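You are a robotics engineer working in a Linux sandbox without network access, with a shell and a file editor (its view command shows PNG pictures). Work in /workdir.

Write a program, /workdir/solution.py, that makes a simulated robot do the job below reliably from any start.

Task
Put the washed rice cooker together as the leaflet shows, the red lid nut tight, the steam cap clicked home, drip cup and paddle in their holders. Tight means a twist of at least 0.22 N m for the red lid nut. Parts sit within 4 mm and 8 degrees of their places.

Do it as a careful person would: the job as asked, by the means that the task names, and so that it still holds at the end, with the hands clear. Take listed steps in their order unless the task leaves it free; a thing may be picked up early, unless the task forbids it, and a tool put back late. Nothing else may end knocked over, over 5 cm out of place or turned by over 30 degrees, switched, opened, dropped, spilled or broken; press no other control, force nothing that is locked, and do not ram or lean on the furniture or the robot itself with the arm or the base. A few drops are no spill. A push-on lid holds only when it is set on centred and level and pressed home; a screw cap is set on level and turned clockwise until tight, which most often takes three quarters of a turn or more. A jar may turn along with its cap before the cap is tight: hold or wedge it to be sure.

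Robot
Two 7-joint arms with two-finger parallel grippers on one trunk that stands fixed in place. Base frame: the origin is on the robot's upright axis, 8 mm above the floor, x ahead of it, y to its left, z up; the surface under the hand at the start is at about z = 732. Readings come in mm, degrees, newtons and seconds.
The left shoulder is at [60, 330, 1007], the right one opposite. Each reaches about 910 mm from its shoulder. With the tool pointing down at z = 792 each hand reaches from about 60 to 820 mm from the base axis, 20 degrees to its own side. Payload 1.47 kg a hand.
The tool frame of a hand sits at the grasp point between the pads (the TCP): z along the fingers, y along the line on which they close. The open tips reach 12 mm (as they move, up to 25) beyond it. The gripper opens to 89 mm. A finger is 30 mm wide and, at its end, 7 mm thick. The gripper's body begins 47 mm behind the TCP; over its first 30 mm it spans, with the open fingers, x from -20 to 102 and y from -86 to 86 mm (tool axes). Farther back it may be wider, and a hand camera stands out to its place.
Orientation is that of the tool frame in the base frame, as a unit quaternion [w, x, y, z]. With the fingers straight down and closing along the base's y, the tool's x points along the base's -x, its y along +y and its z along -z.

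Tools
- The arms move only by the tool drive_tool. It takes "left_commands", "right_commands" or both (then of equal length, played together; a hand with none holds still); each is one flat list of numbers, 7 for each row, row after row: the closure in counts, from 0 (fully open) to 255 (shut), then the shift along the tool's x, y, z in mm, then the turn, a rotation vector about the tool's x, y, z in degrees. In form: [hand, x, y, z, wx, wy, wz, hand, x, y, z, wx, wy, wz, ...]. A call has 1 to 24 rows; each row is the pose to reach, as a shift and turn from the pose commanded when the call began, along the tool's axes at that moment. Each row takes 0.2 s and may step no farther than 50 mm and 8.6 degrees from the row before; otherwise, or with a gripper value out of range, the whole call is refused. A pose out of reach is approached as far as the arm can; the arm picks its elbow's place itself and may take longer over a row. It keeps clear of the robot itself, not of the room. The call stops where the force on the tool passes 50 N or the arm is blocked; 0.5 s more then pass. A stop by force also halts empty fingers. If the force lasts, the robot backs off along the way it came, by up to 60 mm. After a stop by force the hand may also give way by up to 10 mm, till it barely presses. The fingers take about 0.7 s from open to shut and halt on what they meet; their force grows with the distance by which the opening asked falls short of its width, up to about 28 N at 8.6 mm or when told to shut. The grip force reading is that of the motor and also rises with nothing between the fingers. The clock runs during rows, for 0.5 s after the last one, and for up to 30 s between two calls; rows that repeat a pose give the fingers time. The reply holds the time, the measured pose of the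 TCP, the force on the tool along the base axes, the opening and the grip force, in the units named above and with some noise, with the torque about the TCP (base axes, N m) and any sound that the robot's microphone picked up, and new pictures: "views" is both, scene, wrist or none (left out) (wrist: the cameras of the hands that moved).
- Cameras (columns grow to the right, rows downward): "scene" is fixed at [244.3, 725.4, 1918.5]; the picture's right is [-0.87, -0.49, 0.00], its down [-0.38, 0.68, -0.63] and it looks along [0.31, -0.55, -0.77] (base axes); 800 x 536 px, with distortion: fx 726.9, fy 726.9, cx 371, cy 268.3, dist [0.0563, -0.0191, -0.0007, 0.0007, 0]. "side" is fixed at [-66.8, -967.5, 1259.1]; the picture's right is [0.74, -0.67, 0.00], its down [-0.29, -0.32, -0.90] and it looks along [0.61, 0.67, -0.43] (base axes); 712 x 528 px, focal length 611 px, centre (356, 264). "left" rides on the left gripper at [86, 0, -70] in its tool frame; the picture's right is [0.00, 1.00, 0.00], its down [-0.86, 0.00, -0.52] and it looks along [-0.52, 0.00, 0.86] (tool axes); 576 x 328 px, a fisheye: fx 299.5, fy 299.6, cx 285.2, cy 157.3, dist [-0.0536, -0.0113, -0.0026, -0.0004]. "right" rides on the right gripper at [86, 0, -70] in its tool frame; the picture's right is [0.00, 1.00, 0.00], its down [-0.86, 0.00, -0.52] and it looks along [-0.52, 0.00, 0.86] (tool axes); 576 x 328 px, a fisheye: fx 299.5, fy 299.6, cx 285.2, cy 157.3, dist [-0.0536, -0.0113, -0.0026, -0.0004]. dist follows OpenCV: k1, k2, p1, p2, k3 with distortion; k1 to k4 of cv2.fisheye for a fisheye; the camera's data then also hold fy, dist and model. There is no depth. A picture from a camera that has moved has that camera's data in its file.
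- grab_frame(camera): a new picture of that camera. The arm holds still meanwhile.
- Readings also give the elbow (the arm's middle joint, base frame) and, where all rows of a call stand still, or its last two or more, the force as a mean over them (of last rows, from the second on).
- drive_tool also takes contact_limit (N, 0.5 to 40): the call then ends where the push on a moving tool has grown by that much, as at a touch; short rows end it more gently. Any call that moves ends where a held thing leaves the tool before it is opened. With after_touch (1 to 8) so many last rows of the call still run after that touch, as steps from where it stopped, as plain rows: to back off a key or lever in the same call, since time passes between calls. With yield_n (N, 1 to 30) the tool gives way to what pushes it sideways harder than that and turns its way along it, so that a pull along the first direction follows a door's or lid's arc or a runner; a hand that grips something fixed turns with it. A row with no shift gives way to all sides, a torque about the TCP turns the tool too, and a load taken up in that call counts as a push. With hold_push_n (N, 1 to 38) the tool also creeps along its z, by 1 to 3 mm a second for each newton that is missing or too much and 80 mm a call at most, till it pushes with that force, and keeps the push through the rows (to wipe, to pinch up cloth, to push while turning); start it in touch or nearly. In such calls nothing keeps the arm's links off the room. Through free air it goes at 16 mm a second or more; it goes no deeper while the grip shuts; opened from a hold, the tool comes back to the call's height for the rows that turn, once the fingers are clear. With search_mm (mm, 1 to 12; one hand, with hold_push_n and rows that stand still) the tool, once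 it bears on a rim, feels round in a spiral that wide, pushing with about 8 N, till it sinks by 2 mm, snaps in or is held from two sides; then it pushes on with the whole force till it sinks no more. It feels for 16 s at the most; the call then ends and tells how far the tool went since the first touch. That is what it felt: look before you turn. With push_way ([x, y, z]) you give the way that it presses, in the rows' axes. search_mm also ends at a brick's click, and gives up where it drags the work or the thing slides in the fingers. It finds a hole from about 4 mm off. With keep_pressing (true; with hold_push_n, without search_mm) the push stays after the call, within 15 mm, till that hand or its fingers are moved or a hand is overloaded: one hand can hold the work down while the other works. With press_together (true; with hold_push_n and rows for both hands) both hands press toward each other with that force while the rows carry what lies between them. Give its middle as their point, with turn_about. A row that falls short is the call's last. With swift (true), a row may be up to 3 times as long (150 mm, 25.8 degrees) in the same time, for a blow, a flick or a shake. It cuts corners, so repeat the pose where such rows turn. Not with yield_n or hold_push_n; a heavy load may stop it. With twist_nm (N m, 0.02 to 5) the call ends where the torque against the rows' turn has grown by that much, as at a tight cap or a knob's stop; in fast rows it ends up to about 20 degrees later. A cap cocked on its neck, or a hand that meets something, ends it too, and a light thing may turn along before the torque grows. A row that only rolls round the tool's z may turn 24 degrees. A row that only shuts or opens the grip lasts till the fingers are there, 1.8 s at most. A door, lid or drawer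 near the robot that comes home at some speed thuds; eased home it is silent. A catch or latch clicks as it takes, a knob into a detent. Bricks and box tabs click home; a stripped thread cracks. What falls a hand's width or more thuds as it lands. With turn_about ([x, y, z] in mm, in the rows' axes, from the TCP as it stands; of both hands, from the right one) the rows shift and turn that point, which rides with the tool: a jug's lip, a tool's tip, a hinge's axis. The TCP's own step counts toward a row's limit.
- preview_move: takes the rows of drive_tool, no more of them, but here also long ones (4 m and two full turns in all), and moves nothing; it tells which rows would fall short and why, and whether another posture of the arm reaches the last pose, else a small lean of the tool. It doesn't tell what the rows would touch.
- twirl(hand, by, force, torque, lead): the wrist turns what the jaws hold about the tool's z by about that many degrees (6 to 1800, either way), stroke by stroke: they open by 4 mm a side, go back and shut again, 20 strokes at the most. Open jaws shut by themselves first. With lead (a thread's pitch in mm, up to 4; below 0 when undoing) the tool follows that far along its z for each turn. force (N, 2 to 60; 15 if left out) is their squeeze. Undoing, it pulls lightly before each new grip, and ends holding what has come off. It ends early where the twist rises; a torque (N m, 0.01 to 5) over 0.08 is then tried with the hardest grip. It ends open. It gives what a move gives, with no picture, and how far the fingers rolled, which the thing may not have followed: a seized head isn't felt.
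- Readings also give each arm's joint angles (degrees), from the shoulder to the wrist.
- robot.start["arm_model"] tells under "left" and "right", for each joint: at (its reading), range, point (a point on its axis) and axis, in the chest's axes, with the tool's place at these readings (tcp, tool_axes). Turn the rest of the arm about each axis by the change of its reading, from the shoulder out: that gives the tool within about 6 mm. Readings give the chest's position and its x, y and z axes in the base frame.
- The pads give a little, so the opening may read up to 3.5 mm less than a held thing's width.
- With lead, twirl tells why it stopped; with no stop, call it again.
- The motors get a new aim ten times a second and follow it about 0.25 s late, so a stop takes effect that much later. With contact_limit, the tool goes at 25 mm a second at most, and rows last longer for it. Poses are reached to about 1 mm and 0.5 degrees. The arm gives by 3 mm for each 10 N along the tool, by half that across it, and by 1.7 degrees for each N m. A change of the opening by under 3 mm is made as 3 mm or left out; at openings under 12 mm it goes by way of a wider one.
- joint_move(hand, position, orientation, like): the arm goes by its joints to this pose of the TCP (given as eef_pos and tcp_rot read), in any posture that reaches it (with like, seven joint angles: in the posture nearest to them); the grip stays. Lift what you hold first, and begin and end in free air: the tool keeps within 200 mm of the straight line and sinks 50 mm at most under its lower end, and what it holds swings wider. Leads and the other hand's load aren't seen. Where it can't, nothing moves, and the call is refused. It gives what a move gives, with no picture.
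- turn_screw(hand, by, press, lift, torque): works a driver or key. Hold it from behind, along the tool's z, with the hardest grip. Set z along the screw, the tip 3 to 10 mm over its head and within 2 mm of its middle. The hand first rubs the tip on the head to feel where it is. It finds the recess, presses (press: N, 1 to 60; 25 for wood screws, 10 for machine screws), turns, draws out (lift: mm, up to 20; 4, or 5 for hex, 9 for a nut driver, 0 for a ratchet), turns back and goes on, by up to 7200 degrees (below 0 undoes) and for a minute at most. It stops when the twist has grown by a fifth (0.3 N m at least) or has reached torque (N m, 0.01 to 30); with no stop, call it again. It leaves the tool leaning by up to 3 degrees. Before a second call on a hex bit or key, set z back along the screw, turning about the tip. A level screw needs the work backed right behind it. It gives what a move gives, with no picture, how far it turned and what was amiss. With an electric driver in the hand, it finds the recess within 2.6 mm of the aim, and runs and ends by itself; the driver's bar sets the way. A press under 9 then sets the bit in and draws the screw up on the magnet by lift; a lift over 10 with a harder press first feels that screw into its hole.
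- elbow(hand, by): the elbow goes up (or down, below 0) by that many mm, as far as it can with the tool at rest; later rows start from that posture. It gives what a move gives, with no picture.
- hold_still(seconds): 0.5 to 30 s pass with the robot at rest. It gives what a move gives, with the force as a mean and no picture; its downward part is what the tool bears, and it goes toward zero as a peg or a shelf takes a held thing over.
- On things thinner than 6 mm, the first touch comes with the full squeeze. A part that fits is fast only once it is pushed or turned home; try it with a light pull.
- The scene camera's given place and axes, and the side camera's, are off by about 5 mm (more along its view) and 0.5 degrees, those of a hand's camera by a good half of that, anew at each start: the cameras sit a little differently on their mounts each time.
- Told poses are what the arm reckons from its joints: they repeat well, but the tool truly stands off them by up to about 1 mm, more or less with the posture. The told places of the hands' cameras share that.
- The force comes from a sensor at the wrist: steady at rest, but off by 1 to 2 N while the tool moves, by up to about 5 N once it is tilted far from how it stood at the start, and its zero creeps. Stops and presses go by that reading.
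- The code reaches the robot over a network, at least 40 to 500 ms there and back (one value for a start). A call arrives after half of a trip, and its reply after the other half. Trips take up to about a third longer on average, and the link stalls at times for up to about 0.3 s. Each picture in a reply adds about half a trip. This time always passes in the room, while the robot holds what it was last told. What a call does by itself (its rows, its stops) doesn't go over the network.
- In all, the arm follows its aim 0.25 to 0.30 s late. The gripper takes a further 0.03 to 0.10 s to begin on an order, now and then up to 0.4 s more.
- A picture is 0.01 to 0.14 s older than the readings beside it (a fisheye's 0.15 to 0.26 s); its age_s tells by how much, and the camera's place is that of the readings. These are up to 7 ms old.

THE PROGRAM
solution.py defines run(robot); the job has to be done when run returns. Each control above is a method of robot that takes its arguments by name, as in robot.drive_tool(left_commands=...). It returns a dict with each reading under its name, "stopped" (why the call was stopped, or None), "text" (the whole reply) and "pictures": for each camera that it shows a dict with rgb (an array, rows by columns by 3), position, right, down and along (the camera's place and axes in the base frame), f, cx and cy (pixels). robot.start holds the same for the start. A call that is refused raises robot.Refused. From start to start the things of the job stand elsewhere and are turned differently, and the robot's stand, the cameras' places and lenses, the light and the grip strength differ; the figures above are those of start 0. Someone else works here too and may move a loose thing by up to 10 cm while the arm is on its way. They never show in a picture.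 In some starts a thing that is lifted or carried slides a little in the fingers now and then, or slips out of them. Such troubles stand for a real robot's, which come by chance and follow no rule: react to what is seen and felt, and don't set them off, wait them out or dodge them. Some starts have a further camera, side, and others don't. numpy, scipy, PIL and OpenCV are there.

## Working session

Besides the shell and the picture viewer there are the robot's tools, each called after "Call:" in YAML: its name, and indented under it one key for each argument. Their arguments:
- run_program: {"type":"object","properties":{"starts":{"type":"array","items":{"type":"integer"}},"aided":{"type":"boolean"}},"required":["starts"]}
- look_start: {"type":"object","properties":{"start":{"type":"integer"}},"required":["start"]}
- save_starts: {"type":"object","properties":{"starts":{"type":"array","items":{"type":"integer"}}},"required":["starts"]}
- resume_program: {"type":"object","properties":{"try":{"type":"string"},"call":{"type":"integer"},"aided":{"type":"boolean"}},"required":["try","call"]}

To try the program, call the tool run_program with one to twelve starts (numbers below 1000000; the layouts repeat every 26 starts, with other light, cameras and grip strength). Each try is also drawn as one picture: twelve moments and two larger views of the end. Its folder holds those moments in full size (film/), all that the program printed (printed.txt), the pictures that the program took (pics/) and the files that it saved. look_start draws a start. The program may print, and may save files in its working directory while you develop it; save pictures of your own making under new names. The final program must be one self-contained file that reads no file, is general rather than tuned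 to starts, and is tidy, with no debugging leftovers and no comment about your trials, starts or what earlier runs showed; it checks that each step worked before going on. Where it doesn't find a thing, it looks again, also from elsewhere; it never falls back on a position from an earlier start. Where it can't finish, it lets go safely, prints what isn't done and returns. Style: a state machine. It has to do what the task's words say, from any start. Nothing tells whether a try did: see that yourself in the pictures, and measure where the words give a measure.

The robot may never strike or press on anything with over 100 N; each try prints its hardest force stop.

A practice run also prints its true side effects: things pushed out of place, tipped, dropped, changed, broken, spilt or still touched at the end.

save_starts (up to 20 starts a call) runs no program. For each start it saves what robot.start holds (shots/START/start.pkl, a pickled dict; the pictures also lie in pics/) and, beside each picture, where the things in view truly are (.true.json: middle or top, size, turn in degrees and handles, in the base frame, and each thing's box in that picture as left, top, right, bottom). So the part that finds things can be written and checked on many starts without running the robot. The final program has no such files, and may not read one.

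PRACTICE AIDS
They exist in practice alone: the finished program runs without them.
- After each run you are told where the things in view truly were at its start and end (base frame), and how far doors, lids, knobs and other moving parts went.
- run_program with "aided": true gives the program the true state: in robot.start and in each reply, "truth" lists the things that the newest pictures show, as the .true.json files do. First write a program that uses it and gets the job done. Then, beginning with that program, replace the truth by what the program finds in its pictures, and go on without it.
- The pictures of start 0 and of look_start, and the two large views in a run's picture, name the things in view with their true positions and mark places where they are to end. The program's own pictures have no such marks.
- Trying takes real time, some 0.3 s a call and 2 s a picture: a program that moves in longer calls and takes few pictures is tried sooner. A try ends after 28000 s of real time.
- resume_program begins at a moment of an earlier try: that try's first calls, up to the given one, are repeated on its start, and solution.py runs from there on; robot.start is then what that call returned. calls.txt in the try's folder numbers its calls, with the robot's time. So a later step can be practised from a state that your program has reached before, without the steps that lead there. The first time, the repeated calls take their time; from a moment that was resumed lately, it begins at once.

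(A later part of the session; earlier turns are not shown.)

```bash
cd /workdir; ls; wc -l src/*; cat dev/mk.sh; cat src/f_job.py
```

```text
dev
old
pics
runs
shots
solution.py
src
src_022
src_023
src_030
src_031
src_032
start0
  182 src/a_geom.py
  238 src/b_kit.py
  468 src/c_vision.py
  219 src/d_arm.py
  240 src/e_plan.py
  532 src/f_job.py
 1879 total
cd /workdir; cat src/a_geom.py src/b_kit.py src/d_arm.py src/c_vision.py src/e_plan.py src/f_job.py > solution.py
if [ "$1" != final ]; then cat dev/hook.py dev/model.py >> solution.py; echo >> solution.py; echo "$1" >> solution.py; fi
python -c "import solution"
# ---------------------------------------------------------------- the job

ATTEMPTS = 8
FAR, NEAR = 360, 230
PLAIN = .62
TIGHT = .31
PITCH = 1.25
STROKE = 240
NUT_OPENING = 55
OFF_CENTRE, PADDLE_OFF_CENTRE = 2.4, 3.2
PADDLE_PLAY, PADDLE_LEAN = 2, .9
OVERVIEW = {'left': [(140, 45), (140, 20), (400, 20), (400, 45)],
            'right': [(-180, 45), (-180, 20), (-480, 20), (-480, 45)]}
TABLE_TOUR = [(x, y) for y in (-660, -420, -180, 60, 300, 540) for x in (500, 800)]
PECKS = sorted(grid((3.9, 1.3), (3.9, 1.3), 0, 0, 0, 0), key=lambda peck: math.hypot(*peck))
TWISTS = [(0, 0, 0, 0, 0, angle) for angle in (.8, -.8, 1.6, -1.6)]
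PROUD = {'nut': 4.5, 'cap': 1.5}
RECENTRE = {'gasket': 'insert', 'weight': 'lid', 'paddle': 'paddle', 'cup': 'lid'}


class Job:
    """The state machine. Each state is a method that returns the next state."""

    def __init__(self, robot):
        self.robot = robot
        self.arms = {side: Arm(robot, side) for side in ('left', 'right')}
        self.arm = self.arms['left']
        self.world = World()
        self.planner = Planner(self.world, {side: arm.chain for side, arm in self.arms.items()})
        self.mounts = {}
        self.todo, self.done, self.on_block = list(ORDER), [], set(ON_BLOCK)
        self.failures, self.failed_moves = 0, []
        self.move = self.held = self.goal = self.rounds = None

    def run(self):
        state = self.survey
        while state:
            try:
                state = state()
            except (Trouble, self.robot.Refused) as trouble:
                print('Trouble:', trouble)
                self.failures += 1
                state = self.recover if self.failures < ATTEMPTS + 3 else None
        if self.todo:
            print('Not done:', ', '.join(KIT[name].label for name in self.todo))

    @property
    def name(self):
        return self.todo[0]

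    @property
    def part(self):
        return KIT[self.name]

    # ------------------------------------------------------------ states: finding things

    def survey(self):
        """Looks over the whole table with both hands."""
        views = []
        for side, arm in self.arms.items():
            pictures = []
            for y, lean in OVERVIEW[side]:
                self.travel(arm, shifted(tool(0, lean), (500 + 4 * lean, y, 1080)))
                pictures.append((arm.picture(), arm.pose))
            self.mounts[side], _ = camera_mount(pictures)
            views += [View(picture, hand, arm.width, self.mounts[side]) for picture, hand in pictures]
        self.world.take_stock(views)
        return self.look_again

    def look_again(self):
        """Takes closer looks for as long as something is missing."""
        for first in range(0, len(TABLE_TOUR), 2):
            if self.world.poses.keys() < KIT.keys():
                self.world.take_stock([view for place in TABLE_TOUR[first:first + 2]
                                       for view in self.looks_at(vec(*place, self.world.table), 2)])
        missing = [KIT[name].label for name in KIT if name not in self.world.poses]
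        if missing:
            print('Not found:', ', '.join(missing))
            return self.finish
        self.planner.mark_table()
        return self.plan

    def search(self):
        """Looks for a part that is not where it was: first round its last place, then all over the table."""
        world, name, part = self.world, self.name, self.part
        last = vec(*world.poses[name][:2, 3], world.table)
        world.let_fall(name)
        tour = sorted((vec(*place, world.table) for place in TABLE_TOUR), key=lambda place: norm(place - last))
        for place in [last] + tour:
            views = list(self.looks_at(place, 3))
            world.follow('body', self.done, views)
            world.follow('block', self.on_block, views)
            if self.sight(name, shifted(world.seat_of(name), PROUD.get(name, 0) * UP), views, PLAIN) > PLAIN:
                return self.inspect if name in self.done else self.secure
            if name in self.on_block and self.sight(name, world.poses['block'] @ part.on_block, views, PLAIN) > PLAIN:
                return self.plan
            pose, merit = world.find_fallen(name, views, place, 230)
            if merit > SURE - .1 and part.rests:
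                centre = part.centre(pose)
                pose, merit = world.find_fallen(name, list(self.looks_at(centre, 3, NEAR)), centre, 35)
            if merit > SURE:
                world.poses[name] = pose
                return self.plan
        print('Not found:', self.part.label)
        return self.finish

    # ------------------------------------------------------------ states: moving a part

    def plan(self):
        if not self.todo:
            return self.finish
        self.move = self.planner.next_move(self.name, self.world.seat_of(self.name), self.failed_moves)
        self.use(self.move.side)
        return self.approach

    def approach(self):
        """Hovers over the part and sees exactly where it is."""
        arm, pick = self.arm, self.move.pick
        hand = pick.pose @ self.move.grip.pose
        hovers = [shifted(hand, 45 * way_off(hand) - back * hand[:3, 2]) for back in (25, 0)]
        arm.fingers(OPEN)
        self.travel(arm, hovers[np.isinf(arm.chain.solve(hovers, pick.joints)[1]).argmin()], pick.joints)
        spread = IN_PLACE if self.name in (*self.on_block, *self.done) else ON_TABLE
        view = self.look()
        pose, share = self.world.track(self.name, [view], pick.pose, spread, self.part.level(pick.pose))
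        if share < .4:
            raise Trouble('the %s is not where it was' % self.part.label)
        if self.name == 'cup' and self.failures and tilt_of(pose) < 10 and not self.world.opens_up(view, pose):
            return self.turn_cup
        self.world.poses[self.name] = pose
        return self.grasp

    def turn_cup(self):
        """The cup looks much the same on any narrow side, so after a fall these are tried in turn."""
        self.world.poses['cup'] = self.world.poses['cup'] @ tipped(90, self.part.middle, self.part.middle)
        self.failures += 1
        return self.plan if self.failures < ATTEMPTS else self.finish

    def grasp(self):
        arm, grip, pose = self.arm, self.move.grip, self.world.poses[self.name]
        hand, hold = pose @ grip.pose, grip.hold
        up, feel = way_off(hand), hold.touch is not None and tilt_of(pose @ inv(hold.rest)) < 5
        arm.fingers(grip.opening)
        arm.reach(shifted(hand, 32 * up), PAD)
        if arm.sink(shifted(hand, 3 * feel * up), 4, up=up):
            if (arm.pose - hand)[:3, 3] @ up > 3 + 3 * feel:
                raise Trouble('the fingers met something on their way to the %s' % self.part.label)
            arm.nudge(1.5 * up)
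        elif not feel:
            arm.settle(hand, PAD)
        if feel:
            arm.sink(shifted(hand, -5 * UP), 3, 1)
            arm.nudge(hold.touch * UP)
        arm.fingers(0)
        if not (-4.5 < arm.width - hold.width < 3 if hold.seats else 5 < arm.width < grip.opening - 3):
            raise Trouble('the fingers did not close on the %s' % self.part.label)
        self.held = inv(arm.pose) @ pose
        for either in self.arms.values():
            either.heard = ''
        if self.name in self.done:
            return self.poise if self.name == 'paddle' else self.recentre
        return self.lift

    def lift(self):
        """Raises the part; on the table, it is first drawn out from under anything that overhangs it."""
        arm, part, pose = self.arm, self.part, self.world.poses[self.name]
        up = way_off(arm.pose)
        if self.name not in self.on_block and tilt_of(pose @ inv(self.move.grip.hold.rest)) < 5 \
                and apply(pose, part.hull)[:, 2].min() < self.world.table + 5:
            aside = self.planner.way_up(self.name, pose @ part.slant, up)
            self.rock(shifted(pose @ part.slant, aside), 2)
        arm.nudge(50 * up, 4)
        self.check_hold()
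        return self.carry

    def carry(self):
        part, move = self.part, self.move
        self.goal = move.put.pose
        self.rounds = [PECKS[:1], PECKS[:1] + TWISTS * bool(part.points_at) + PECKS[1:9], PECKS[:1] + PECKS[9:21]]
        self.travel(self.arm, self.hand_for(self.goal @ part.slant, move.hover), move.put.joints)
        self.check_hold()
        self.on_block.discard(self.name)
        return self.align if move.kind == 'seat' else self.set_down

    def set_down(self):
        """Rests the part on the table."""
        arm, slant = self.arm, self.part.slant
        if not arm.sink(self.hand_for(self.goal @ slant, 4), 3):
            arm.sink(self.hand_for(self.goal, -30), 3, 1.5)
        if tilt_of(slant):
            self.rock(arm.pose @ self.held @ inv(slant), 1, contact_limit=5)
        self.check_hold()
        self.world.poses[self.name] = shifted(self.goal, (arm.pose @ self.held - self.goal)[:3, 3] * (1, 1, 0))
        self.let_go()
        if self.failures >= ATTEMPTS:
            return self.finish
        return self.plan if self.move.kind == 'relay' else self.search

    def align(self):
        """Sees the part and its seat in one picture, and brings the part over the seat."""
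        arm, part = self.arm, self.part
        for _ in range(4):
            view = self.look()
            self.check_hold()
            self.see_held(view)
            self.see_cooker([view], part.host)
            self.goal = self.world.nearest_seat(self.name)
            hover = self.hand_for(self.goal @ part.slant, np.clip(self.height(), part.entry + 14, part.entry + 30))
            if norm((hover - arm.pose)[:3, 3]) < 5 and norm(turn_of(inv(hover) @ arm.pose)) < 3:
                break
            arm.glide(hover, 5, 2)
            arm.check_way()
        return self.lower

    def lower(self):
        """Lowers the part into its seat. Where it stays on the rim, looks anew and feels round a few times."""
        arm, entry, slant, proud = self.arm, self.part.entry, self.part.slant, PROUD.get(self.name, 0)
        above = entry + 4
        for peck in self.rounds.pop(0):
            goal = varied(self.goal, [peck])[0]
            arm.reach(self.hand_for(goal @ slant, above), self.held[:3, 3])
            caught = tilt_of(slant) > 0 and not self.tip_in(goal)
            landed = caught or any(arm.sink(self.hand_for(goal, depth), 3, stride) for depth, stride in
                                   ((entry - 4, 2), (proud + 3, 4), (proud - 12, 1.2)) if depth < self.height())
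            if not caught and proud + 2 < self.height() < entry - 2.5:
                arm.sink(self.hand_for(goal, proud - 1), 7, 1.5)
            self.check_hold()
            if landed and self.height() < proud + 3.5:
                return self.poise if self.name == 'paddle' else self.release
            if not landed:
                break
            if not tilt_of(slant):
                above = self.height() + 3
        self.rock(goal @ slant, max(entry + 14, above + 5))
        if not self.rounds:
            raise Trouble('the %s does not go into its seat' % self.part.label)
        return self.align

    def recentre(self):
        """Slides a part that has crept aside back to the middle of its seat."""
        self.goal = self.world.centred(self.name)
        self.arm.reach(self.hand_for(self.goal, 0), self.held[:3, 3])
        return self.release

    def poise(self):
        """The paddle does not stand by itself, so it is laid against a wall of its holder, all but upright."""
        seat, mouth = self.world.nearest_seat('paddle'), frame(self.part.entry * UP)
        now = inv(seat) @ self.arm.pose @ self.held
        if self.name in self.done:
            side, wall = np.sign(now[0, 2]), (now @ mouth)[0, 3]
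        else:
            side = np.sign((seat - self.world.poses['body'])[:3, 3] @ seat[:3, 0])
            wall = PADDLE_PLAY * side
        self.goal = varied(seat, [(wall, 0, now[2, 3], 0, side * PADDLE_LEAN, 0)], mouth)[0]
        self.arm.nudge(1.5 * UP)
        self.arm.reach(self.hand_for(self.goal, 1), self.held[:3, 3])
        return self.release

    def release(self):
        self.world.poses[self.name] = shifted(self.goal, PROUD.get(self.name, 0) * UP)
        self.let_go()
        return self.inspect if self.name in self.done else self.check

    def check(self):
        """Sees whether the part sits where it should."""
        views = itertools.chain([self.look()], self.looks_at(self.part.centre(self.goal), 2, NEAR))
        if not any(self.see_cooker([view], self.name) for view in views):
            raise Trouble('the %s is not in its seat' % self.part.label)
        return self.secure

    def secure(self):
        return {'nut': self.take_nut, 'cap': self.press_cap}.get(self.name, self.advance)

    def advance(self):
        print('The %s is in place.' % self.part.label)
        self.done.append(self.todo.pop(0))
        self.failures, self.failed_moves = 0, []
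        if self.done[-1] in RECENTRE:
            self.todo.insert(0, RECENTRE[self.done[-1]])
            return self.inspect
        return self.plan

    def inspect(self):
        """Sees whether a part with play has stayed near enough to the middle of its seat."""
        poses, name = self.world.poses, self.name
        if name == 'paddle':
            views, allowed = self.looks_at(apply(poses[name], 70 * UP), 3, 280), PADDLE_OFF_CENTRE
        else:
            views, allowed = self.looks_at(KIT['body'].centre(poses['body']), 1, 310), OFF_CENTRE
        self.see_cooker(list(views), name)
        off = apply(self.world.centred(name) - poses[name], self.part.hull[:, 2].max() / 2 * UP)
        if norm(off[:2]) > allowed and self.failures < 3:
            self.failures += 1
        else:
            self.todo.pop(0)
            self.failures = 0
        return self.plan

    # ------------------------------------------------------------ states: nut and cap

    def take_nut(self):
        """Sets the nearer hand round the nut. It comes in leaning, which needs less reach than upright."""
        nut = self.world.poses['nut'][:3, 3]
        self.use(min(self.arms, key=lambda side: norm(nut - self.arms[side].chain.shoulder)))
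        arm = self.arm
        arm.fingers(NUT_OPENING)
        self.travel(arm, self.at_nut(nut + 35 * UP, 12))
        arm.reach(self.at_nut(nut + 26 * UP, 8), PAD)
        if arm.sink(self.at_nut(nut, 8), 4):
            raise Trouble('the fingers met something on their way to the nut')
        arm.glide(self.at_nut(nut, 0))
        return self.run_down

    def run_down(self):
        """Turns the nut in long strokes until it meets resistance."""
        for _ in range(10):
            self.regrip_nut(STROKE / 2)
            if not self.arm.screw(STROKE, 10, PITCH, twist_nm=.15):
                return self.tighten
        raise Trouble('the nut does not take')

    def tighten(self):
        """Turns the nut in small steps until the wrist reads enough torque."""
        arm = self.arm
        idle = self.regrip_nut(0)
        for _ in range(40):
            arm.screw(2, 10, PITCH)
            if arm.torque[2] - idle > TIGHT:
                return self.leave_nut
        return self.run_down

    def leave_nut(self):
        arm, poses = self.arm, self.world.poses
        arm.fingers(NUT_OPENING)
        nut = vec(*arm.aim[:2, 3], self.world.seat_of('nut')[2, 3])
        arm.screw(turn_of(inv(arm.aim) @ self.at_nut(nut, 0))[2], 23)
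        arm.glide(self.at_nut(nut + 30 * UP, 10), 10)
        arm.glide(self.at_nut(nut + 60 * UP, 25))
        poses['nut'] = frame(nut)
        view = self.look()
        self.see_cooker([view], 'lid')
        self.see_cooker([view], 'nut')
        return self.advance

    def press_cap(self):
        """Presses the cap with the shut fingertips, ever harder, until it is heard to snap."""
        top = apply(self.world.poses['cap'], 26 * UP)
        side, hand, tip = self.planner.poke(top, self.arm.side)
        self.use(side)
        arm = self.arm
        arm.fingers(0)
        self.travel(arm, shifted(hand, 35 * UP))
        arm.reach(shifted(hand, 6 * UP), tip)
        idle = arm.force
        arm.sink(shifted(hand, -10 * UP), 4, 2)
        for _ in range(18):
            load = arm.force - idle
            if self.snapped() or load[2] > 42 or not arm.nudge(load * (.5, .5, 0) - 3.5 * UP):
                break
        arm.glide(shifted(hand, 35 * UP), 10)
        if not self.snapped():
            raise Trouble('the steam cap did not click')
        self.world.poses['cap'] = self.world.seat_of('cap')
        return self.advance

    # ------------------------------------------------------------ states: trouble and end

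    def recover(self):
        """Frees the hand after trouble, and goes on to look for the part."""
        arm = self.arm
        self.failed_moves += [self.move] * bool(self.move)
        if self.held is not None:
            self.world.poses[self.name] = arm.pose @ self.held
            if arm.width > 3:
                return self.put_aside
        self.held = None
        if arm.closure == 255:
            arm.fingers(max(self.move.grip.opening, arm.width + 10))
        arm.nudge(45 * UP, 10)
        if not self.todo or self.failures >= ATTEMPTS:
            return self.finish
        return self.survey if self.planner.area is None else self.search

    def put_aside(self):
        """Takes the part to a free spot; if that has failed already, sets it down on what is under it."""
        if self.move.kind == 'aside':
            pose = self.world.poses[self.name] @ inv(self.part.slant)
            self.goal = shifted(pose, (self.world.table - apply(pose, self.part.hull)[:, 2].min()) * UP)
            return self.set_down
        self.move = self.planner.way_out(self.name, self.move)
        self.arm.nudge(10 * UP, 5)
        return self.carry

    def finish(self):
        for arm in self.arms.values():
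            self.park(arm)

    # ------------------------------------------------------------ helpers

    def travel(self, arm, goal, seed=None):
        """Takes the arm to goal. A load is ferried gently, unless the wrist would pass through its straight posture."""
        joints, strain = arm.chain.solve([goal], seed)
        if not np.isfinite(strain[0]):
            raise Trouble('a pose is out of the %s arm\'s reach' % arm.side)
        load = (self.name, self.held) if self.held is not None and arm is self.arm else None
        gentle = bool(load) and min(arm.joints[5], joints[0, 5]) > STRAIGHT_WRIST
        way = self.planner.route(arm, goal, joints[0], load, gentle)
        for start, end in zip(way, way[1:]):
            if not gentle:
                arm.swing(*end)
            elif unit((start[0] - end[0])[:3, 3])[2] > .7:
                arm.ferry(start, end, contact_limit=8)
            else:
                arm.ferry(start, end)

    def park(self, arm):
        outward = np.sign(arm.chain.shoulder[1])
        goal = shifted(tool(20 * outward, 20), (400, 460 * outward, 1080))
        if norm((goal - arm.pose)[:3, 3]) > 10:
            self.travel(arm, goal)

    def use(self, side):
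        """Makes this the working arm, with the other one out of its way."""
        for arm in self.arms.values():
            if arm.side != side:
                self.park(arm)
        self.arm = self.arms[side]

    def look(self):
        return View(self.arm.picture(), self.arm.pose, self.arm.width, self.mounts[self.arm.side])

    def looks_at(self, place, count, distance=FAR):
        """Yields up to count views of the place from above, each from elsewhere."""
        for side, pose, joints in self.planner.viewpoints(place, distance, self.todo[:1])[:count]:
            self.use(side)
            self.travel(self.arm, pose, joints)
            self.arm.fingers(OPEN)
            yield self.look()

    def sight(self, name, pose, views, least):
        """How well the views show a thing about at pose; where that is better than least, notes its place."""
        if not views:
            return 0
        if name == 'paddle':
            pose, share = self.world.hunt(name, views, varied(pose, grid(0, 0, 0, 0, (8, 2), 0)), LEANING, frame(), 5)
        else:
            pose, share = self.world.track(name, views, pose, IN_PLACE)
        if name == 'pin' and not self.world.fills(name, views, pose):  # the red ring round its hole looks alike
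            return 0
        if share > least:
            self.world.poses[name] = pose
        return share

    def see_cooker(self, views, name):
        """Places the cooker as the views see it, then one of its parts on it; tells whether that part was seen."""
        poses = self.world.poses
        before = poses['body']
        body = self.sight('body', before, views, .5)
        self.world.move(self.done, poses['body'] @ inv(before))
        share = body if name == 'body' else self.sight(name, poses[name], views, .5)
        if max(body, share) < .2:
            raise Trouble('the %s is not where it should be' % KIT[name].label)
        return share > .5

    def see_held(self, view):
        """Sees how the part sits in the fingers; it may have slid down, drooped or swivelled."""
        world, prior = self.world, view.hand @ self.held
        pose, share = world.track(self.name, [view], prior, IN_HAND, inv(self.held) @ frame(PAD))
        pivot = inv(prior) @ frame(apply(view.hand, PAD), (0, 0, bearing(view.hand[:3, 1]) - 90))
        droop = abs(self.held[1, 3]) > 30 and (18, 6)
        for doubtful, middle, spans in ((.8, -9, (0, 0, (6, 4), droop, 0, 0)),
                                        (.5, 14, (not droop and (10, 10), 0, (28, 14), droop, (24, 12), 0))):
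            if share < doubtful:
                guesses = varied(shifted(prior, middle * UP), grid(*spans), pivot)
                slid, better = world.hunt(self.name, [view], guesses, SLID, pivot, 14)
                pose, share = (slid, better) if better > share + .2 else (pose, share)
        if share < .42:
            raise Trouble('the %s does not sit in the fingers as it should' % self.part.label)
        self.held, world.poses[self.name] = inv(view.hand) @ pose, pose

    def snapped(self):
        return any('snap' in arm.heard for arm in self.arms.values())

    def hand_for(self, pose, above):
        return shifted(pose, above * UP) @ inv(self.held)

    def height(self):
        """How far the held part is above its goal."""
        return (self.arm.pose @ self.held - self.goal)[2, 3]

    def check_hold(self):
        if self.arm.width < 3:
            raise Trouble('the %s slipped out of the fingers' % self.part.label)

    def let_go(self):
        self.arm.fingers(self.move.grip.opening)
        self.held = None
        self.arm.nudge(48 * UP, 10)

    def rock(self, pose, above, **options):
        """Eases the part to that much above pose, its low edge on a straight line; tells whether it got there."""
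        hull = self.part.hull
        edge = apply(self.held, hull[apply(self.part.slant, hull)[:, 2].argmin()])
        return self.arm.glide(self.hand_for(pose, above), 5, 1.2, edge, **options)

    def tip_in(self, goal):
        """Dips the low edge of a slanted part into its seat and levels it on the way down; tells whether it got in."""
        arm, part = self.arm, self.part
        return not arm.sink(self.hand_for(goal @ part.slant, part.entry - 4), 3, 2) \
            and self.rock(goal, part.entry - 40, contact_limit=6)

    def at_nut(self, foot, lean):
        """The hand's pose with its pads beside a nut that stands at foot."""
        hand = shifted(tool(bearing(foot - self.arm.chain.shoulder), lean), foot + 14 * UP)
        return hand @ frame(-PAD)

    def regrip_nut(self, back):
        """Opens, unwinds the wrist by whole flats to about back and shuts; gives the open hand's torque reading."""
        arm = self.arm
        arm.fingers(NUT_OPENING)
        arm.screw(-60 * round((arm.chain.roll_sense * arm.joints[6] + back) / 60), 23)
        place = (*self.world.poses['body'][:2, 3], self.world.seat_of('nut')[2, 3] + 30)
        arm.reach(shifted(tool(bearing(arm.pose[:3, 0]), 0), place), PAD)
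        idle = arm.torque[2]
        arm.fingers(0)
        if abs(arm.width - KIT['nut'].holds[0].width) > 5:
            raise Trouble('the fingers did not close on the nut')
        return idle


def run(robot):
    Job(robot).run()
```

```bash
cd /workdir; cp -r src src_033; cat src/d_arm.py; cat dev/hook.py; bash dev/mk.sh; ls runs | tail -5
```

```text
# ---------------------------------------------------------------- the arms

OPEN = 88.8
CAMERA_AT = vec(86, 0, -70)
CAMERA_ALONG = vec(-.52, 0, .86)
PAD = vec(0, 0, 15)
STRAIGHT_WRIST = 10


def tip_reach(opening):
    """How far the fingertips stand beyond the TCP: they swing forward as they close."""
    return math.sqrt(55 ** 2 - (opening / 2 - 9) ** 2) - 30.5


OPEN_FINGERS = [Line([(x, side * y, z) for x, y, z in corners]) for side in (-1, 1) for corners in (
    [(14, 44, 10), (-14, 44, 10), (-14, 44.1, -24)], [(15, 47, 10.75), (15, 55, 10.75)],
    [(15, 52.2, 11), (15, 52.2, -4)])]


def finger_boxes(opening):
    """What the fingers hide from their camera, in the tool frame."""
    tip, pad = tip_reach(opening), opening / 2
    return [Box((-x, x), sorted((side * (pad + inner), side * (pad + outer))), (tip - back, tip - front))
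            for side in (-1, 1)
            for x, inner, outer, front, back in
            ((15.5, 0, 10, 0, 40), (17, 3, 16, 22, 60), (19, 8, 25, 42, 75), (19, 8, 50, 60, 80))]


def hand_spheres(opening):
    """The hand as spheres (x, y, z, radius) in the tool frame."""
    tip, pad = tip_reach(opening), opening / 2
    finger = [(x, pad + 4, tip - back, 4) for x in (-12, 0, 12) for back in (3, 14)]
    finger += [(x, pad + 6, tip - 28, 6) for x in (-10, 10)]
    finger += [(x, y, z, r) for x in (-10, 10) for y, z, r in
               ((pad + 10, tip - 45, 8), (pad + 24, tip - 60, 10), (pad / 2 + 45, -68, 16))]
    spheres = finger + [(x, -y, z, r) for x, y, z, r in finger]
    spheres += [(0, y, -68, 22) for y in (-24, 0, 24)]
    spheres += [(0, 0, -112, 42), (48, 0, -92, 24), (86, 0, -68, 23), (88, 0, -95, 25), (-38, 0, -148, 36),
                (0, 0, -165, 48), (0, 0, -215, 50), (0, 0, -260, 50)]
    return np.array(spheres, float)


class Chain:
    """Kinematics of one arm, for many postures at once."""

    def __init__(self, start, side):
        model = start['arm_model'][side]
        chest = shifted(frame(), start['chest position'])
        chest[:3, :3] = np.transpose(start['chest axes'])
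        self.zero = vec(*model['at'])
        self.low, self.high = np.transpose(model['range'])
        self.points = apply(chest, model['point'])
        self.axes = unit(np.array(model['axis']) @ chest[:3, :3].T)
        self.tool = chest @ frame(model['tcp'], turn_of(np.transpose(model['tool_axes'])))
        self.shoulder = self.points[0]
        self.roll_sense = round(self.axes[6] @ self.tool[:3, 2])

    def forward(self, joints):
        """Tool poses, and a point and the direction of each joint's axis."""
        pose = np.tile(np.eye(4), (len(joints), 1, 1))
        points, axes = [], []
        for point, axis, angle in zip(self.points, self.axes, (joints - self.zero).T):
            points.append(pose[:, :3, :3] @ point + pose[:, :3, 3])
            axes.append(pose[:, :3, :3] @ axis)
            step = np.tile(np.eye(4), (len(joints), 1, 1))
            step[:, :3, :3] = rotation(angle[:, None] * axis)
            step[:, :3, 3] = point - step[:, :3, :3] @ point
            pose = pose @ step
        return pose @ self.tool, np.stack(points, 1), np.stack(axes, 1)

    def between(self, start, end, shares):
        """Poses and joints at these shares of the way by the joints from one (pose, joints) to another."""
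        weights = np.c_[1 - shares, shares]
        poses, joints = map(np.array, zip(start, end))
        offsets = (poses - self.forward(joints)[0])[:, :3, 3]
        return shifted(self.forward(weights @ joints)[0], weights @ offsets), weights @ joints

    def solve(self, poses, seed=None, rise=0):
        """Elbow-up joint angles for the poses, and how strained each is (inf: out of reach, or when raised by rise)."""
        poses = np.asarray(poses)
        joints = np.zeros((len(poses), 7)) + (vec(0, 10, 0, 90, 0, 60, 0) if seed is None else seed)
        if seed is None:
            joints[:, 0] = self.axes[0, 2] * bearing(poses[:, :3, 3] - 200 * poses[:, :3, 2] - self.shoulder)
        ease = vec(1, 1, .05, 1, 1, 1, 3)
        for _ in range(45):
            now, points, axes = self.forward(joints)
            miss = np.c_[poses[:, :3, 3] - now[:, :3, 3],
                         200 * np.radians(turn_of(poses[:, :3, :3] @ now[:, :3, :3].transpose(0, 2, 1)))]
            if norm(miss).max() < .05:
                break
            slopes = np.concatenate([np.cross(axes, now[:, None, :3, 3] - points), 200 * axes], 2)
            eased = slopes * ease[:, None]
            step = eased @ np.linalg.solve(slopes.transpose(0, 2, 1) @ eased + 50 * np.eye(6), miss[..., None])
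            step = np.degrees(step[..., 0])
            step *= np.minimum(1, 15 / (np.abs(step[:, :6]).max(1, keepdims=True) + 1e-9))
            joints += step
            joints[:, 6] = wrap(joints[:, 6])
            joints[:, :6] = np.clip(joints[:, :6], self.low[:6], self.high[:6])
        reach = np.maximum(norm(points[:, 5] - self.shoulder), norm(points[:, 5] + rise * UP - self.shoulder))
        room = np.minimum(joints - self.low, self.high - joints).min(1)
        strain = (np.maximum(reach - 590, 0) / 35) ** 2 + (np.maximum(300 - reach, 0) / 50) ** 2 \
            + (joints[:, 4] / 90) ** 2 + (joints[:, 6] / 130) ** 2 + (np.maximum(joints[:, 5] - 110, 0) / 30) ** 2 \
            + np.clip((2 * STRAIGHT_WRIST - joints[:, 5]) / STRAIGHT_WRIST, 0, 2.5)
        return joints, np.where((norm(miss) < .5) & (reach < (643 if rise else 647)) & (room > 6), strain, np.inf)


class Arm:
    """One arm: its latest readings, the pose that it was last told, and its moves."""

    def __init__(self, robot, side):
        self.robot, self.side = robot, side
        self.chain = Chain(robot.start, side)
        self.closure, self.heard = 0, ''
        self.read(robot.start)
        self.aim = self.pose

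    def read(self, reply):
        w, x, y, z = reply[self.side + '_tcp_rot']
        self.pose = frame(reply[self.side + '_eef_pos'], Rotation.from_quat([x, y, z, w]).as_rotvec(degrees=True))
        self.joints = vec(*reply[self.side + '_joint angles'])
        self.force = vec(*reply[self.side + '_contact_force'])
        self.torque = vec(*reply[self.side + '_wrist_torque'])
        self.width = reply[self.side + '_width']
        self.stopped = reply['stopped'] or ('out of reach' if 'out of reach' in reply['text'] else None)
        self.heard += ' '.join(line for line in reply['text'].splitlines() if 'heard' in line)

    def drive(self, poses, **options):
        rows = [[self.closure, *step[:3, 3], *turn_of(step)] for step in inv(self.aim) @ np.array(poses)]
        self.read(self.robot.drive_tool(**{self.side + '_commands': np.ravel(rows).tolist()}, **options))
        self.aim = self.pose if self.stopped else poses[-1]

    def glide(self, goal, stride=20, twist=6, point=vec(0, 0, 0), **options):
        """Goes to goal with point (tool frame) on a straight line; tells whether it got there without a stop."""
        start = self.aim
        shift, turn = apply(goal, point) - apply(start, point), turn_of(inv(start) @ goal)
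        count = max(1, math.ceil(max(norm((goal - start)[:3, 3]) / stride, norm(turn) / twist)))
        poses = [shifted(start @ frame(point, turn * t), shift * t) @ frame(-point)
                 for t in np.arange(1, count + 1) / count]
        for first in range(0, count, 24):
            self.drive(poses[first:first + 24], **options)
            if self.stopped:
                return False
        return True

    def nudge(self, shift, stride=20, **options):
        return self.glide(shifted(self.aim, shift), stride, **options)

    def settle(self, goal, point):
        """Works off the joints' friction until the readings put point (tool frame) where goal has it."""
        for gain in (.8, .6, .5, .5, .5):
            miss, turn = apply(goal, point) - apply(self.pose, point), turn_of(inv(self.pose) @ goal)
            if norm(miss[:2]) < .45 and abs(miss[2]) < 1 and norm(turn) < .6:
                return
            if norm(miss) > 8:
                raise Trouble('the %s arm does not get to its place' % self.side)
            aim = self.aim @ frame(point, turn * gain * (norm(turn) > .3)) @ frame(-vec(*point))
            self.glide(shifted(aim, miss * gain))

    def reach(self, goal, point):
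        self.glide(goal)
        self.settle(goal, point)

    def sink(self, goal, limit, stride=4, up=UP):
        """Goes straight against up to goal's level; tells whether something that bears limit stopped it."""
        for _ in range(4):
            before = self.pose
            if self.nudge((goal - self.pose)[:3, 3] @ up * up, stride, contact_limit=limit):
                return False
            if (before - self.pose)[:3, 3] @ up < 1:
                break
        return True

    def screw(self, angle, twist, pitch=0, **options):
        """Rolls the hand by angle, following a thread; tells whether it got there without a stop."""
        steps = np.linspace(0, angle, 1 + max(1, math.ceil(abs(angle) / twist)))[1:]
        self.drive([self.aim @ frame((0, 0, pitch * step / 360), (0, 0, step)) for step in steps], **options)
        return not self.stopped

    def swing(self, pose, joints, splits=3):
        """Goes to pose by the joints, in halves where the robot refuses the whole way."""
        x, y, z, w = Rotation.from_matrix(pose[:3, :3]).as_quat().tolist()
        try:
            self.read(self.robot.joint_move(hand=self.side, position=pose[:3, 3].tolist(),
                                            orientation=[w, x, y, z], like=joints.tolist()))
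        except self.robot.Refused:
            if not splits:
                raise
            middle = (self.joints + joints) / 2
            self.swing(self.chain.forward(middle[None])[0][0], middle, splits - 1)
            self.swing(pose, joints, splits - 1)
        self.aim = self.pose if self.stopped else pose
        self.check_way()

    def ferry(self, start, end, **options):
        """Goes from one (pose, joints) to another, starting and ending softly so that a load is not shaken loose."""
        probe, _ = self.chain.between(start, end, np.linspace(0, 1, 11))
        steps = inv(probe[:-1]) @ probe[1:]
        count = 3 + 10 * max(norm(steps[:, :3, 3]).max() / 20, norm(turn_of(steps)).max() / 4.5)
        legs = math.ceil(count / 24)
        eased = np.sin(np.linspace(0, math.pi / 2, 1 + math.ceil(count / legs))[1:]) ** 2
        for leg in range(legs):
            self.drive(self.chain.between(start, end, (leg + eased) / legs)[0], **options)
            self.check_way()

    def check_way(self):
        if self.stopped:
            raise Trouble('the %s arm was stopped on its way: %s' % (self.side, self.stopped))

    def fingers(self, opening):
        closure = round(float(np.clip(255 * (1 - opening / OPEN), 0, 255)))
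        if closure != self.closure:
            self.closure = closure
            self.drive([self.aim])

    def picture(self):
        self.read(self.robot.hold_still(seconds=.5))
        return self.robot.grab_frame(camera=self.side)['pictures'][self.side]



# ================= dev hook
import pickle as _pk, time as _time, sys as _sys, traceback as _tb
np.set_printoptions(precision=1, suppress=True, linewidth=220)
_NAMES={'body':'rice cooker body','pot':'inner pot','insert':'steaming insert','gasket':'grey sealing gasket','plate':'steel pressure plate','lid':'cream lid shell','nut':'red lid nut','cap':'black steam cap','pin':'red float pin','weight':'pressure weight','paddle':'rice paddle','cup':'drip cup','block':'draining block'}
_SHORT={v:k for k,v in _NAMES.items()}
_MID={'body':(-8.5,2.5,74.5),'plate':(9.5,0,26.5),'pot':(0,0,56),'insert':(0,0,31),'gasket':(0,0,7),'lid':(0,0,20),'nut':(0,0,12),'cap':(0,0,13),'pin':(0,0,15),'weight':(0,0,13),'paddle':(0,0,82.5),'cup':(0,0,24),'block':(0,0,21)}
class _Rec:
    def __init__(s, robot, save=True):
        s.r=robot; s.Refused=robot.Refused; s.start=robot.start; s.n=0; s.T={}; s.t=0; s.fresh=set()
        s.f=open('log.pkl','wb') if save else None; s.dump(('start',{},dict(robot.start))); s.truth(robot.start)
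    def dump(s,x):
        if s.f: _pk.dump(x,s.f); s.f.flush()
    def truth(s,r):
        if 'truth' in r and r.get('pictures'):
            s.fresh={_SHORT.get(t['name']) for t in r['truth']}; s.T.update({_SHORT[t['name']]:t for t in r['truth'] if t['name'] in _SHORT})
    def __getattr__(s,k):
        def f(**kw):
            try: r=getattr(s.r,k)(**kw)
            except s.Refused as e: s.dump((k,kw,str(e))); print('    REFUSED',k,str(e)[:150]); raise
            s.n+=1; s.dump((k,kw,dict(r))); s.truth(r); s.t=r.get('time',s.t)
            side=kw.get('hand') or ('left' if 'left_commands' in kw else 'right')
            if k in('drive_tool','joint_move'):
                o={a:b for a,b in kw.items() if a in('contact_limit','twist_nm','yield_n','hold_push_n')}
                c=kw.get(side+'_commands')
                print('      .%d'%s.n,side[0],np.array(c[-7:]) if c else 'J %s'%np.round(r[side+'_joint angles']).astype(int),o or '',np.array(r[side+'_eef_pos']),'F',np.array(r[side+'_contact_force']),'T%.2f'%r[side+'_wrist_torque'][2],'w',r[side+'_width'],(r['stopped'] or '')[:70],*[l for l in r['text'].splitlines() if 'heard' in l])
            return r
        return f
def _err(n,pose):
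    t=_R.T.get(n)
    if t is None or pose is None: return '-' if pose is None else '@%s'%pose[:3,3]
    per=360/len(KIT[n].turns); e=apply(pose,_MID[n])-t['centre']
    return 'err %s yaw %.1f tilt %.1f/%d%s'%(e,((bearing(pose[:3,0])-t['yaw']-90+per/2)%per-per/2)*(per>20),tilt_of(pose),t['tilt'],'' if n in _R.fresh else ' stale')
def _patch():
    tr,fi=World.track,World.find
    def track(s,n,views,prior,spread,pivot=frame()):
        p,sh=tr(s,n,views,prior,spread,pivot); d=inv(prior@pivot)@p@pivot
        print('   track',_sys._getframe(1).f_code.co_name,n,'%.2f'%sh,'d',d[:3,3],turn_of(d),_err(n,p),'| prior',_err(n,prior)); _LOG.append((_R.n,_sys._getframe(1).f_code.co_name,n,views,prior,spread,pivot,p,sh,dict(s.poses),dict(_R.T),set(_R.fresh))) if _KEEP else 0
        return p,sh
    def find(s,n,*a,**k):
        p,m=fi(s,n,*a,**k); (m>0) and print('   find',n,'%.2f'%m,_err(n,p)); return p,m
    fp,hu=World.find_propped,World.hunt
    def find_propped(s,n,*a,**k):
        p,m=fp(s,n,*a,**k); print('   find',n,'%.2f'%m,_err(n,p),'propped'); return p,m
    def hunt(s,n,*a,**k):
        p,m=hu(s,n,*a,**k); (_sys._getframe(1).f_code.co_name in('see_held','follow','sight')) and print('   hunt',n,'%.2f'%m,_err(n,p)); return p,m
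    World.find_propped,World.hunt=find_propped,hunt
    World.track,World.find=track,find
    import inspect
    for k in _STATES:
        def wrap_(k,f):
            def g(s,*a):
                print('==',k,s.todo[:1],'call',_R.n,'t %.0f'%_R.t,'cpu %.0f'%_time.process_time())
                n0=s.todo[0] if s.todo else None; r=f(s,*a)
                if k=='inspect':
                    q=inv(s.world.poses['body'])@s.world.poses[n0]; T=_R.T; B=frame(T['body']['centre'],(0,0,T['body']['yaw']+90))@frame(-vec(*_MID['body'])) if T else None
                    print('   INSP',n0,'est',apply(q,_MID[n0])[:2],'tilt %.1f'%tilt_of(q),'true',T and apply(inv(B),T[n0]['centre'])[:2],T and T[n0]['tilt'])
                if k=='plan' and s.todo and s.move: m=s.move; print('   move',m.side,m.kind,'w',m.grip.hold.width,'lean %.0f'%((180-tilt_of(m.grip.pose))*np.sign(m.grip.pose[2,0]+1e-6)),'cost %.1f'%m.cost,m.pick.joints.round(),m.put.joints.round())
                return r
            return g
        if hasattr(Job,k): setattr(Job,k,wrap_(k,getattr(Job,k)))
_STATES='survey take_nut advance look_again plan approach search grasp carry set_down align lower tighten run_down centre click press release check inspect recover put_back give_up finish recentre press_cap leave_nut put_aside turn_cup poise'.split()
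def _inject():
    rng=np.random.default_rng(int(_R.start['left_eef_pos'][0]*10)+_SEED); carry=Job.carry; left=dict(_DROP)
    def c(s):
        mode=left.pop(s.name,None); arm=s.arm
        if mode=='tumble':
            p=(arm.pose@s.held)[:3,3]; sp=min(s.planner.free_spots(s.name),key=lambda q:norm(q[:3,3]-arm.chain.shoulder-(560,0,-270)))[:3,3]
            for k in range(60):
                h=shifted(tool(bearing(sp-arm.chain.shoulder)+rng.uniform(-80,80),rng.uniform(40,75))@spin(rng.choice([-1,1])*rng.uniform(90,170)),sp+(0,0,55+k))
                j,st=arm.chain.solve([h])
                if np.isfinite(st[0]) and s.planner.arm_gap(arm.side,h[None],j,70,(s.name,))[0]>12: break
            s.travel(arm,h); arm.fingers(70); arm.fingers(0); s.check_hold()
        if mode=='slip':
            ferry,swing=arm.ferry,arm.swing
            def f(a,b,**o):
                if norm((a[0]-b[0])[:2,3])<100: return ferry(a,b,**o)
                del arm.ferry; t=rng.uniform(.1,1); print('   INJECT at %.2f'%t)
                P,J=arm.chain.between(a,b,np.array([t])); ferry(a,(P[0],J[0])); arm.fingers(arm.width+12); arm.fingers(0); s.check_hold()
            arm.ferry=f
        return carry(s)
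    Job.carry=c; fin=Job.finish
    def f(s):
        if _DROP and len(s.todo)>1: print('Not done: SKIP',s.todo.pop(0)); s.failures=0; s.failed_moves=[]; return s.plan
        return fin(s)
    Job.finish=f
_DROP={}; _SEED=0; _PRE=False
_LOG=[]; _KEEP=False; _ONLY=None
def run(robot, save=True):
    global _R,_J
    if 'arm_model' not in robot.start: robot.start.update(ARM_MODEL)
    _R=_Rec(robot,save); _inject(); _patch(); _J=Job(_R)
    if _ONLY: _J.todo=list(_ONLY)
    if _PRE:
        for a in _J.arms.values(): a.closure=1; a.fingers(OPEN)
        def stock(views):
            w=_J.world; w.table=_R.T['body']['foot_top_z'][0]; _R.grab_frame(camera='scene')
            for n,t in _R.T.items(): w.poses[n]=frame((*t['centre'][:2],t['foot_top_z'][0]),(0,0,t['yaw']+90))@frame(-vec(*_MID[n])*(1,1,0))
            if 'block' not in w.poses: w.poses['block']=w.poses['paddle']@inv(KIT['paddle'].on_block)
            _J.done=ORDER[:ORDER.index(_ONLY[0])]
            for n in _J.done: w.poses.setdefault(n,w.seat_of(n))
        _J.world.take_stock=stock
        def area(): _J.planner.area=np.float32([(450,-650),(880,-650),(880,400),(450,400)])
        _J.planner.mark_table=area
    try: _J.run()
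    except Exception: print(_tb.format_exc())
    o=[]
    if _R.T:
        _R.grab_frame(camera='scene'); T=_R.T
        def seat(n): return frame() if n=='body' else seat(KIT[n].host)@KIT[n].seat
        B=frame(T['body']['centre'],(0,0,T['body']['yaw']+90))@frame(-vec(*_MID['body'])); B[2,3]=T['body']['foot_top_z'][0]
        for n in [n for n in ORDER if n in T]:
            e=norm(apply(inv(B),T[n]['centre'])-apply(seat(n),_MID[n]))
            if e>2.9 or T[n]['tilt']>3: o.append('%s %.1f/%d'%(n,e,T[n]['tilt']))
    print('END',_J.todo[:1],'t%.0f'%_R.t,*o)
    if save: print('-'*2600)
035_start50
035_start55
036_start49
037_start29
038_start12
```

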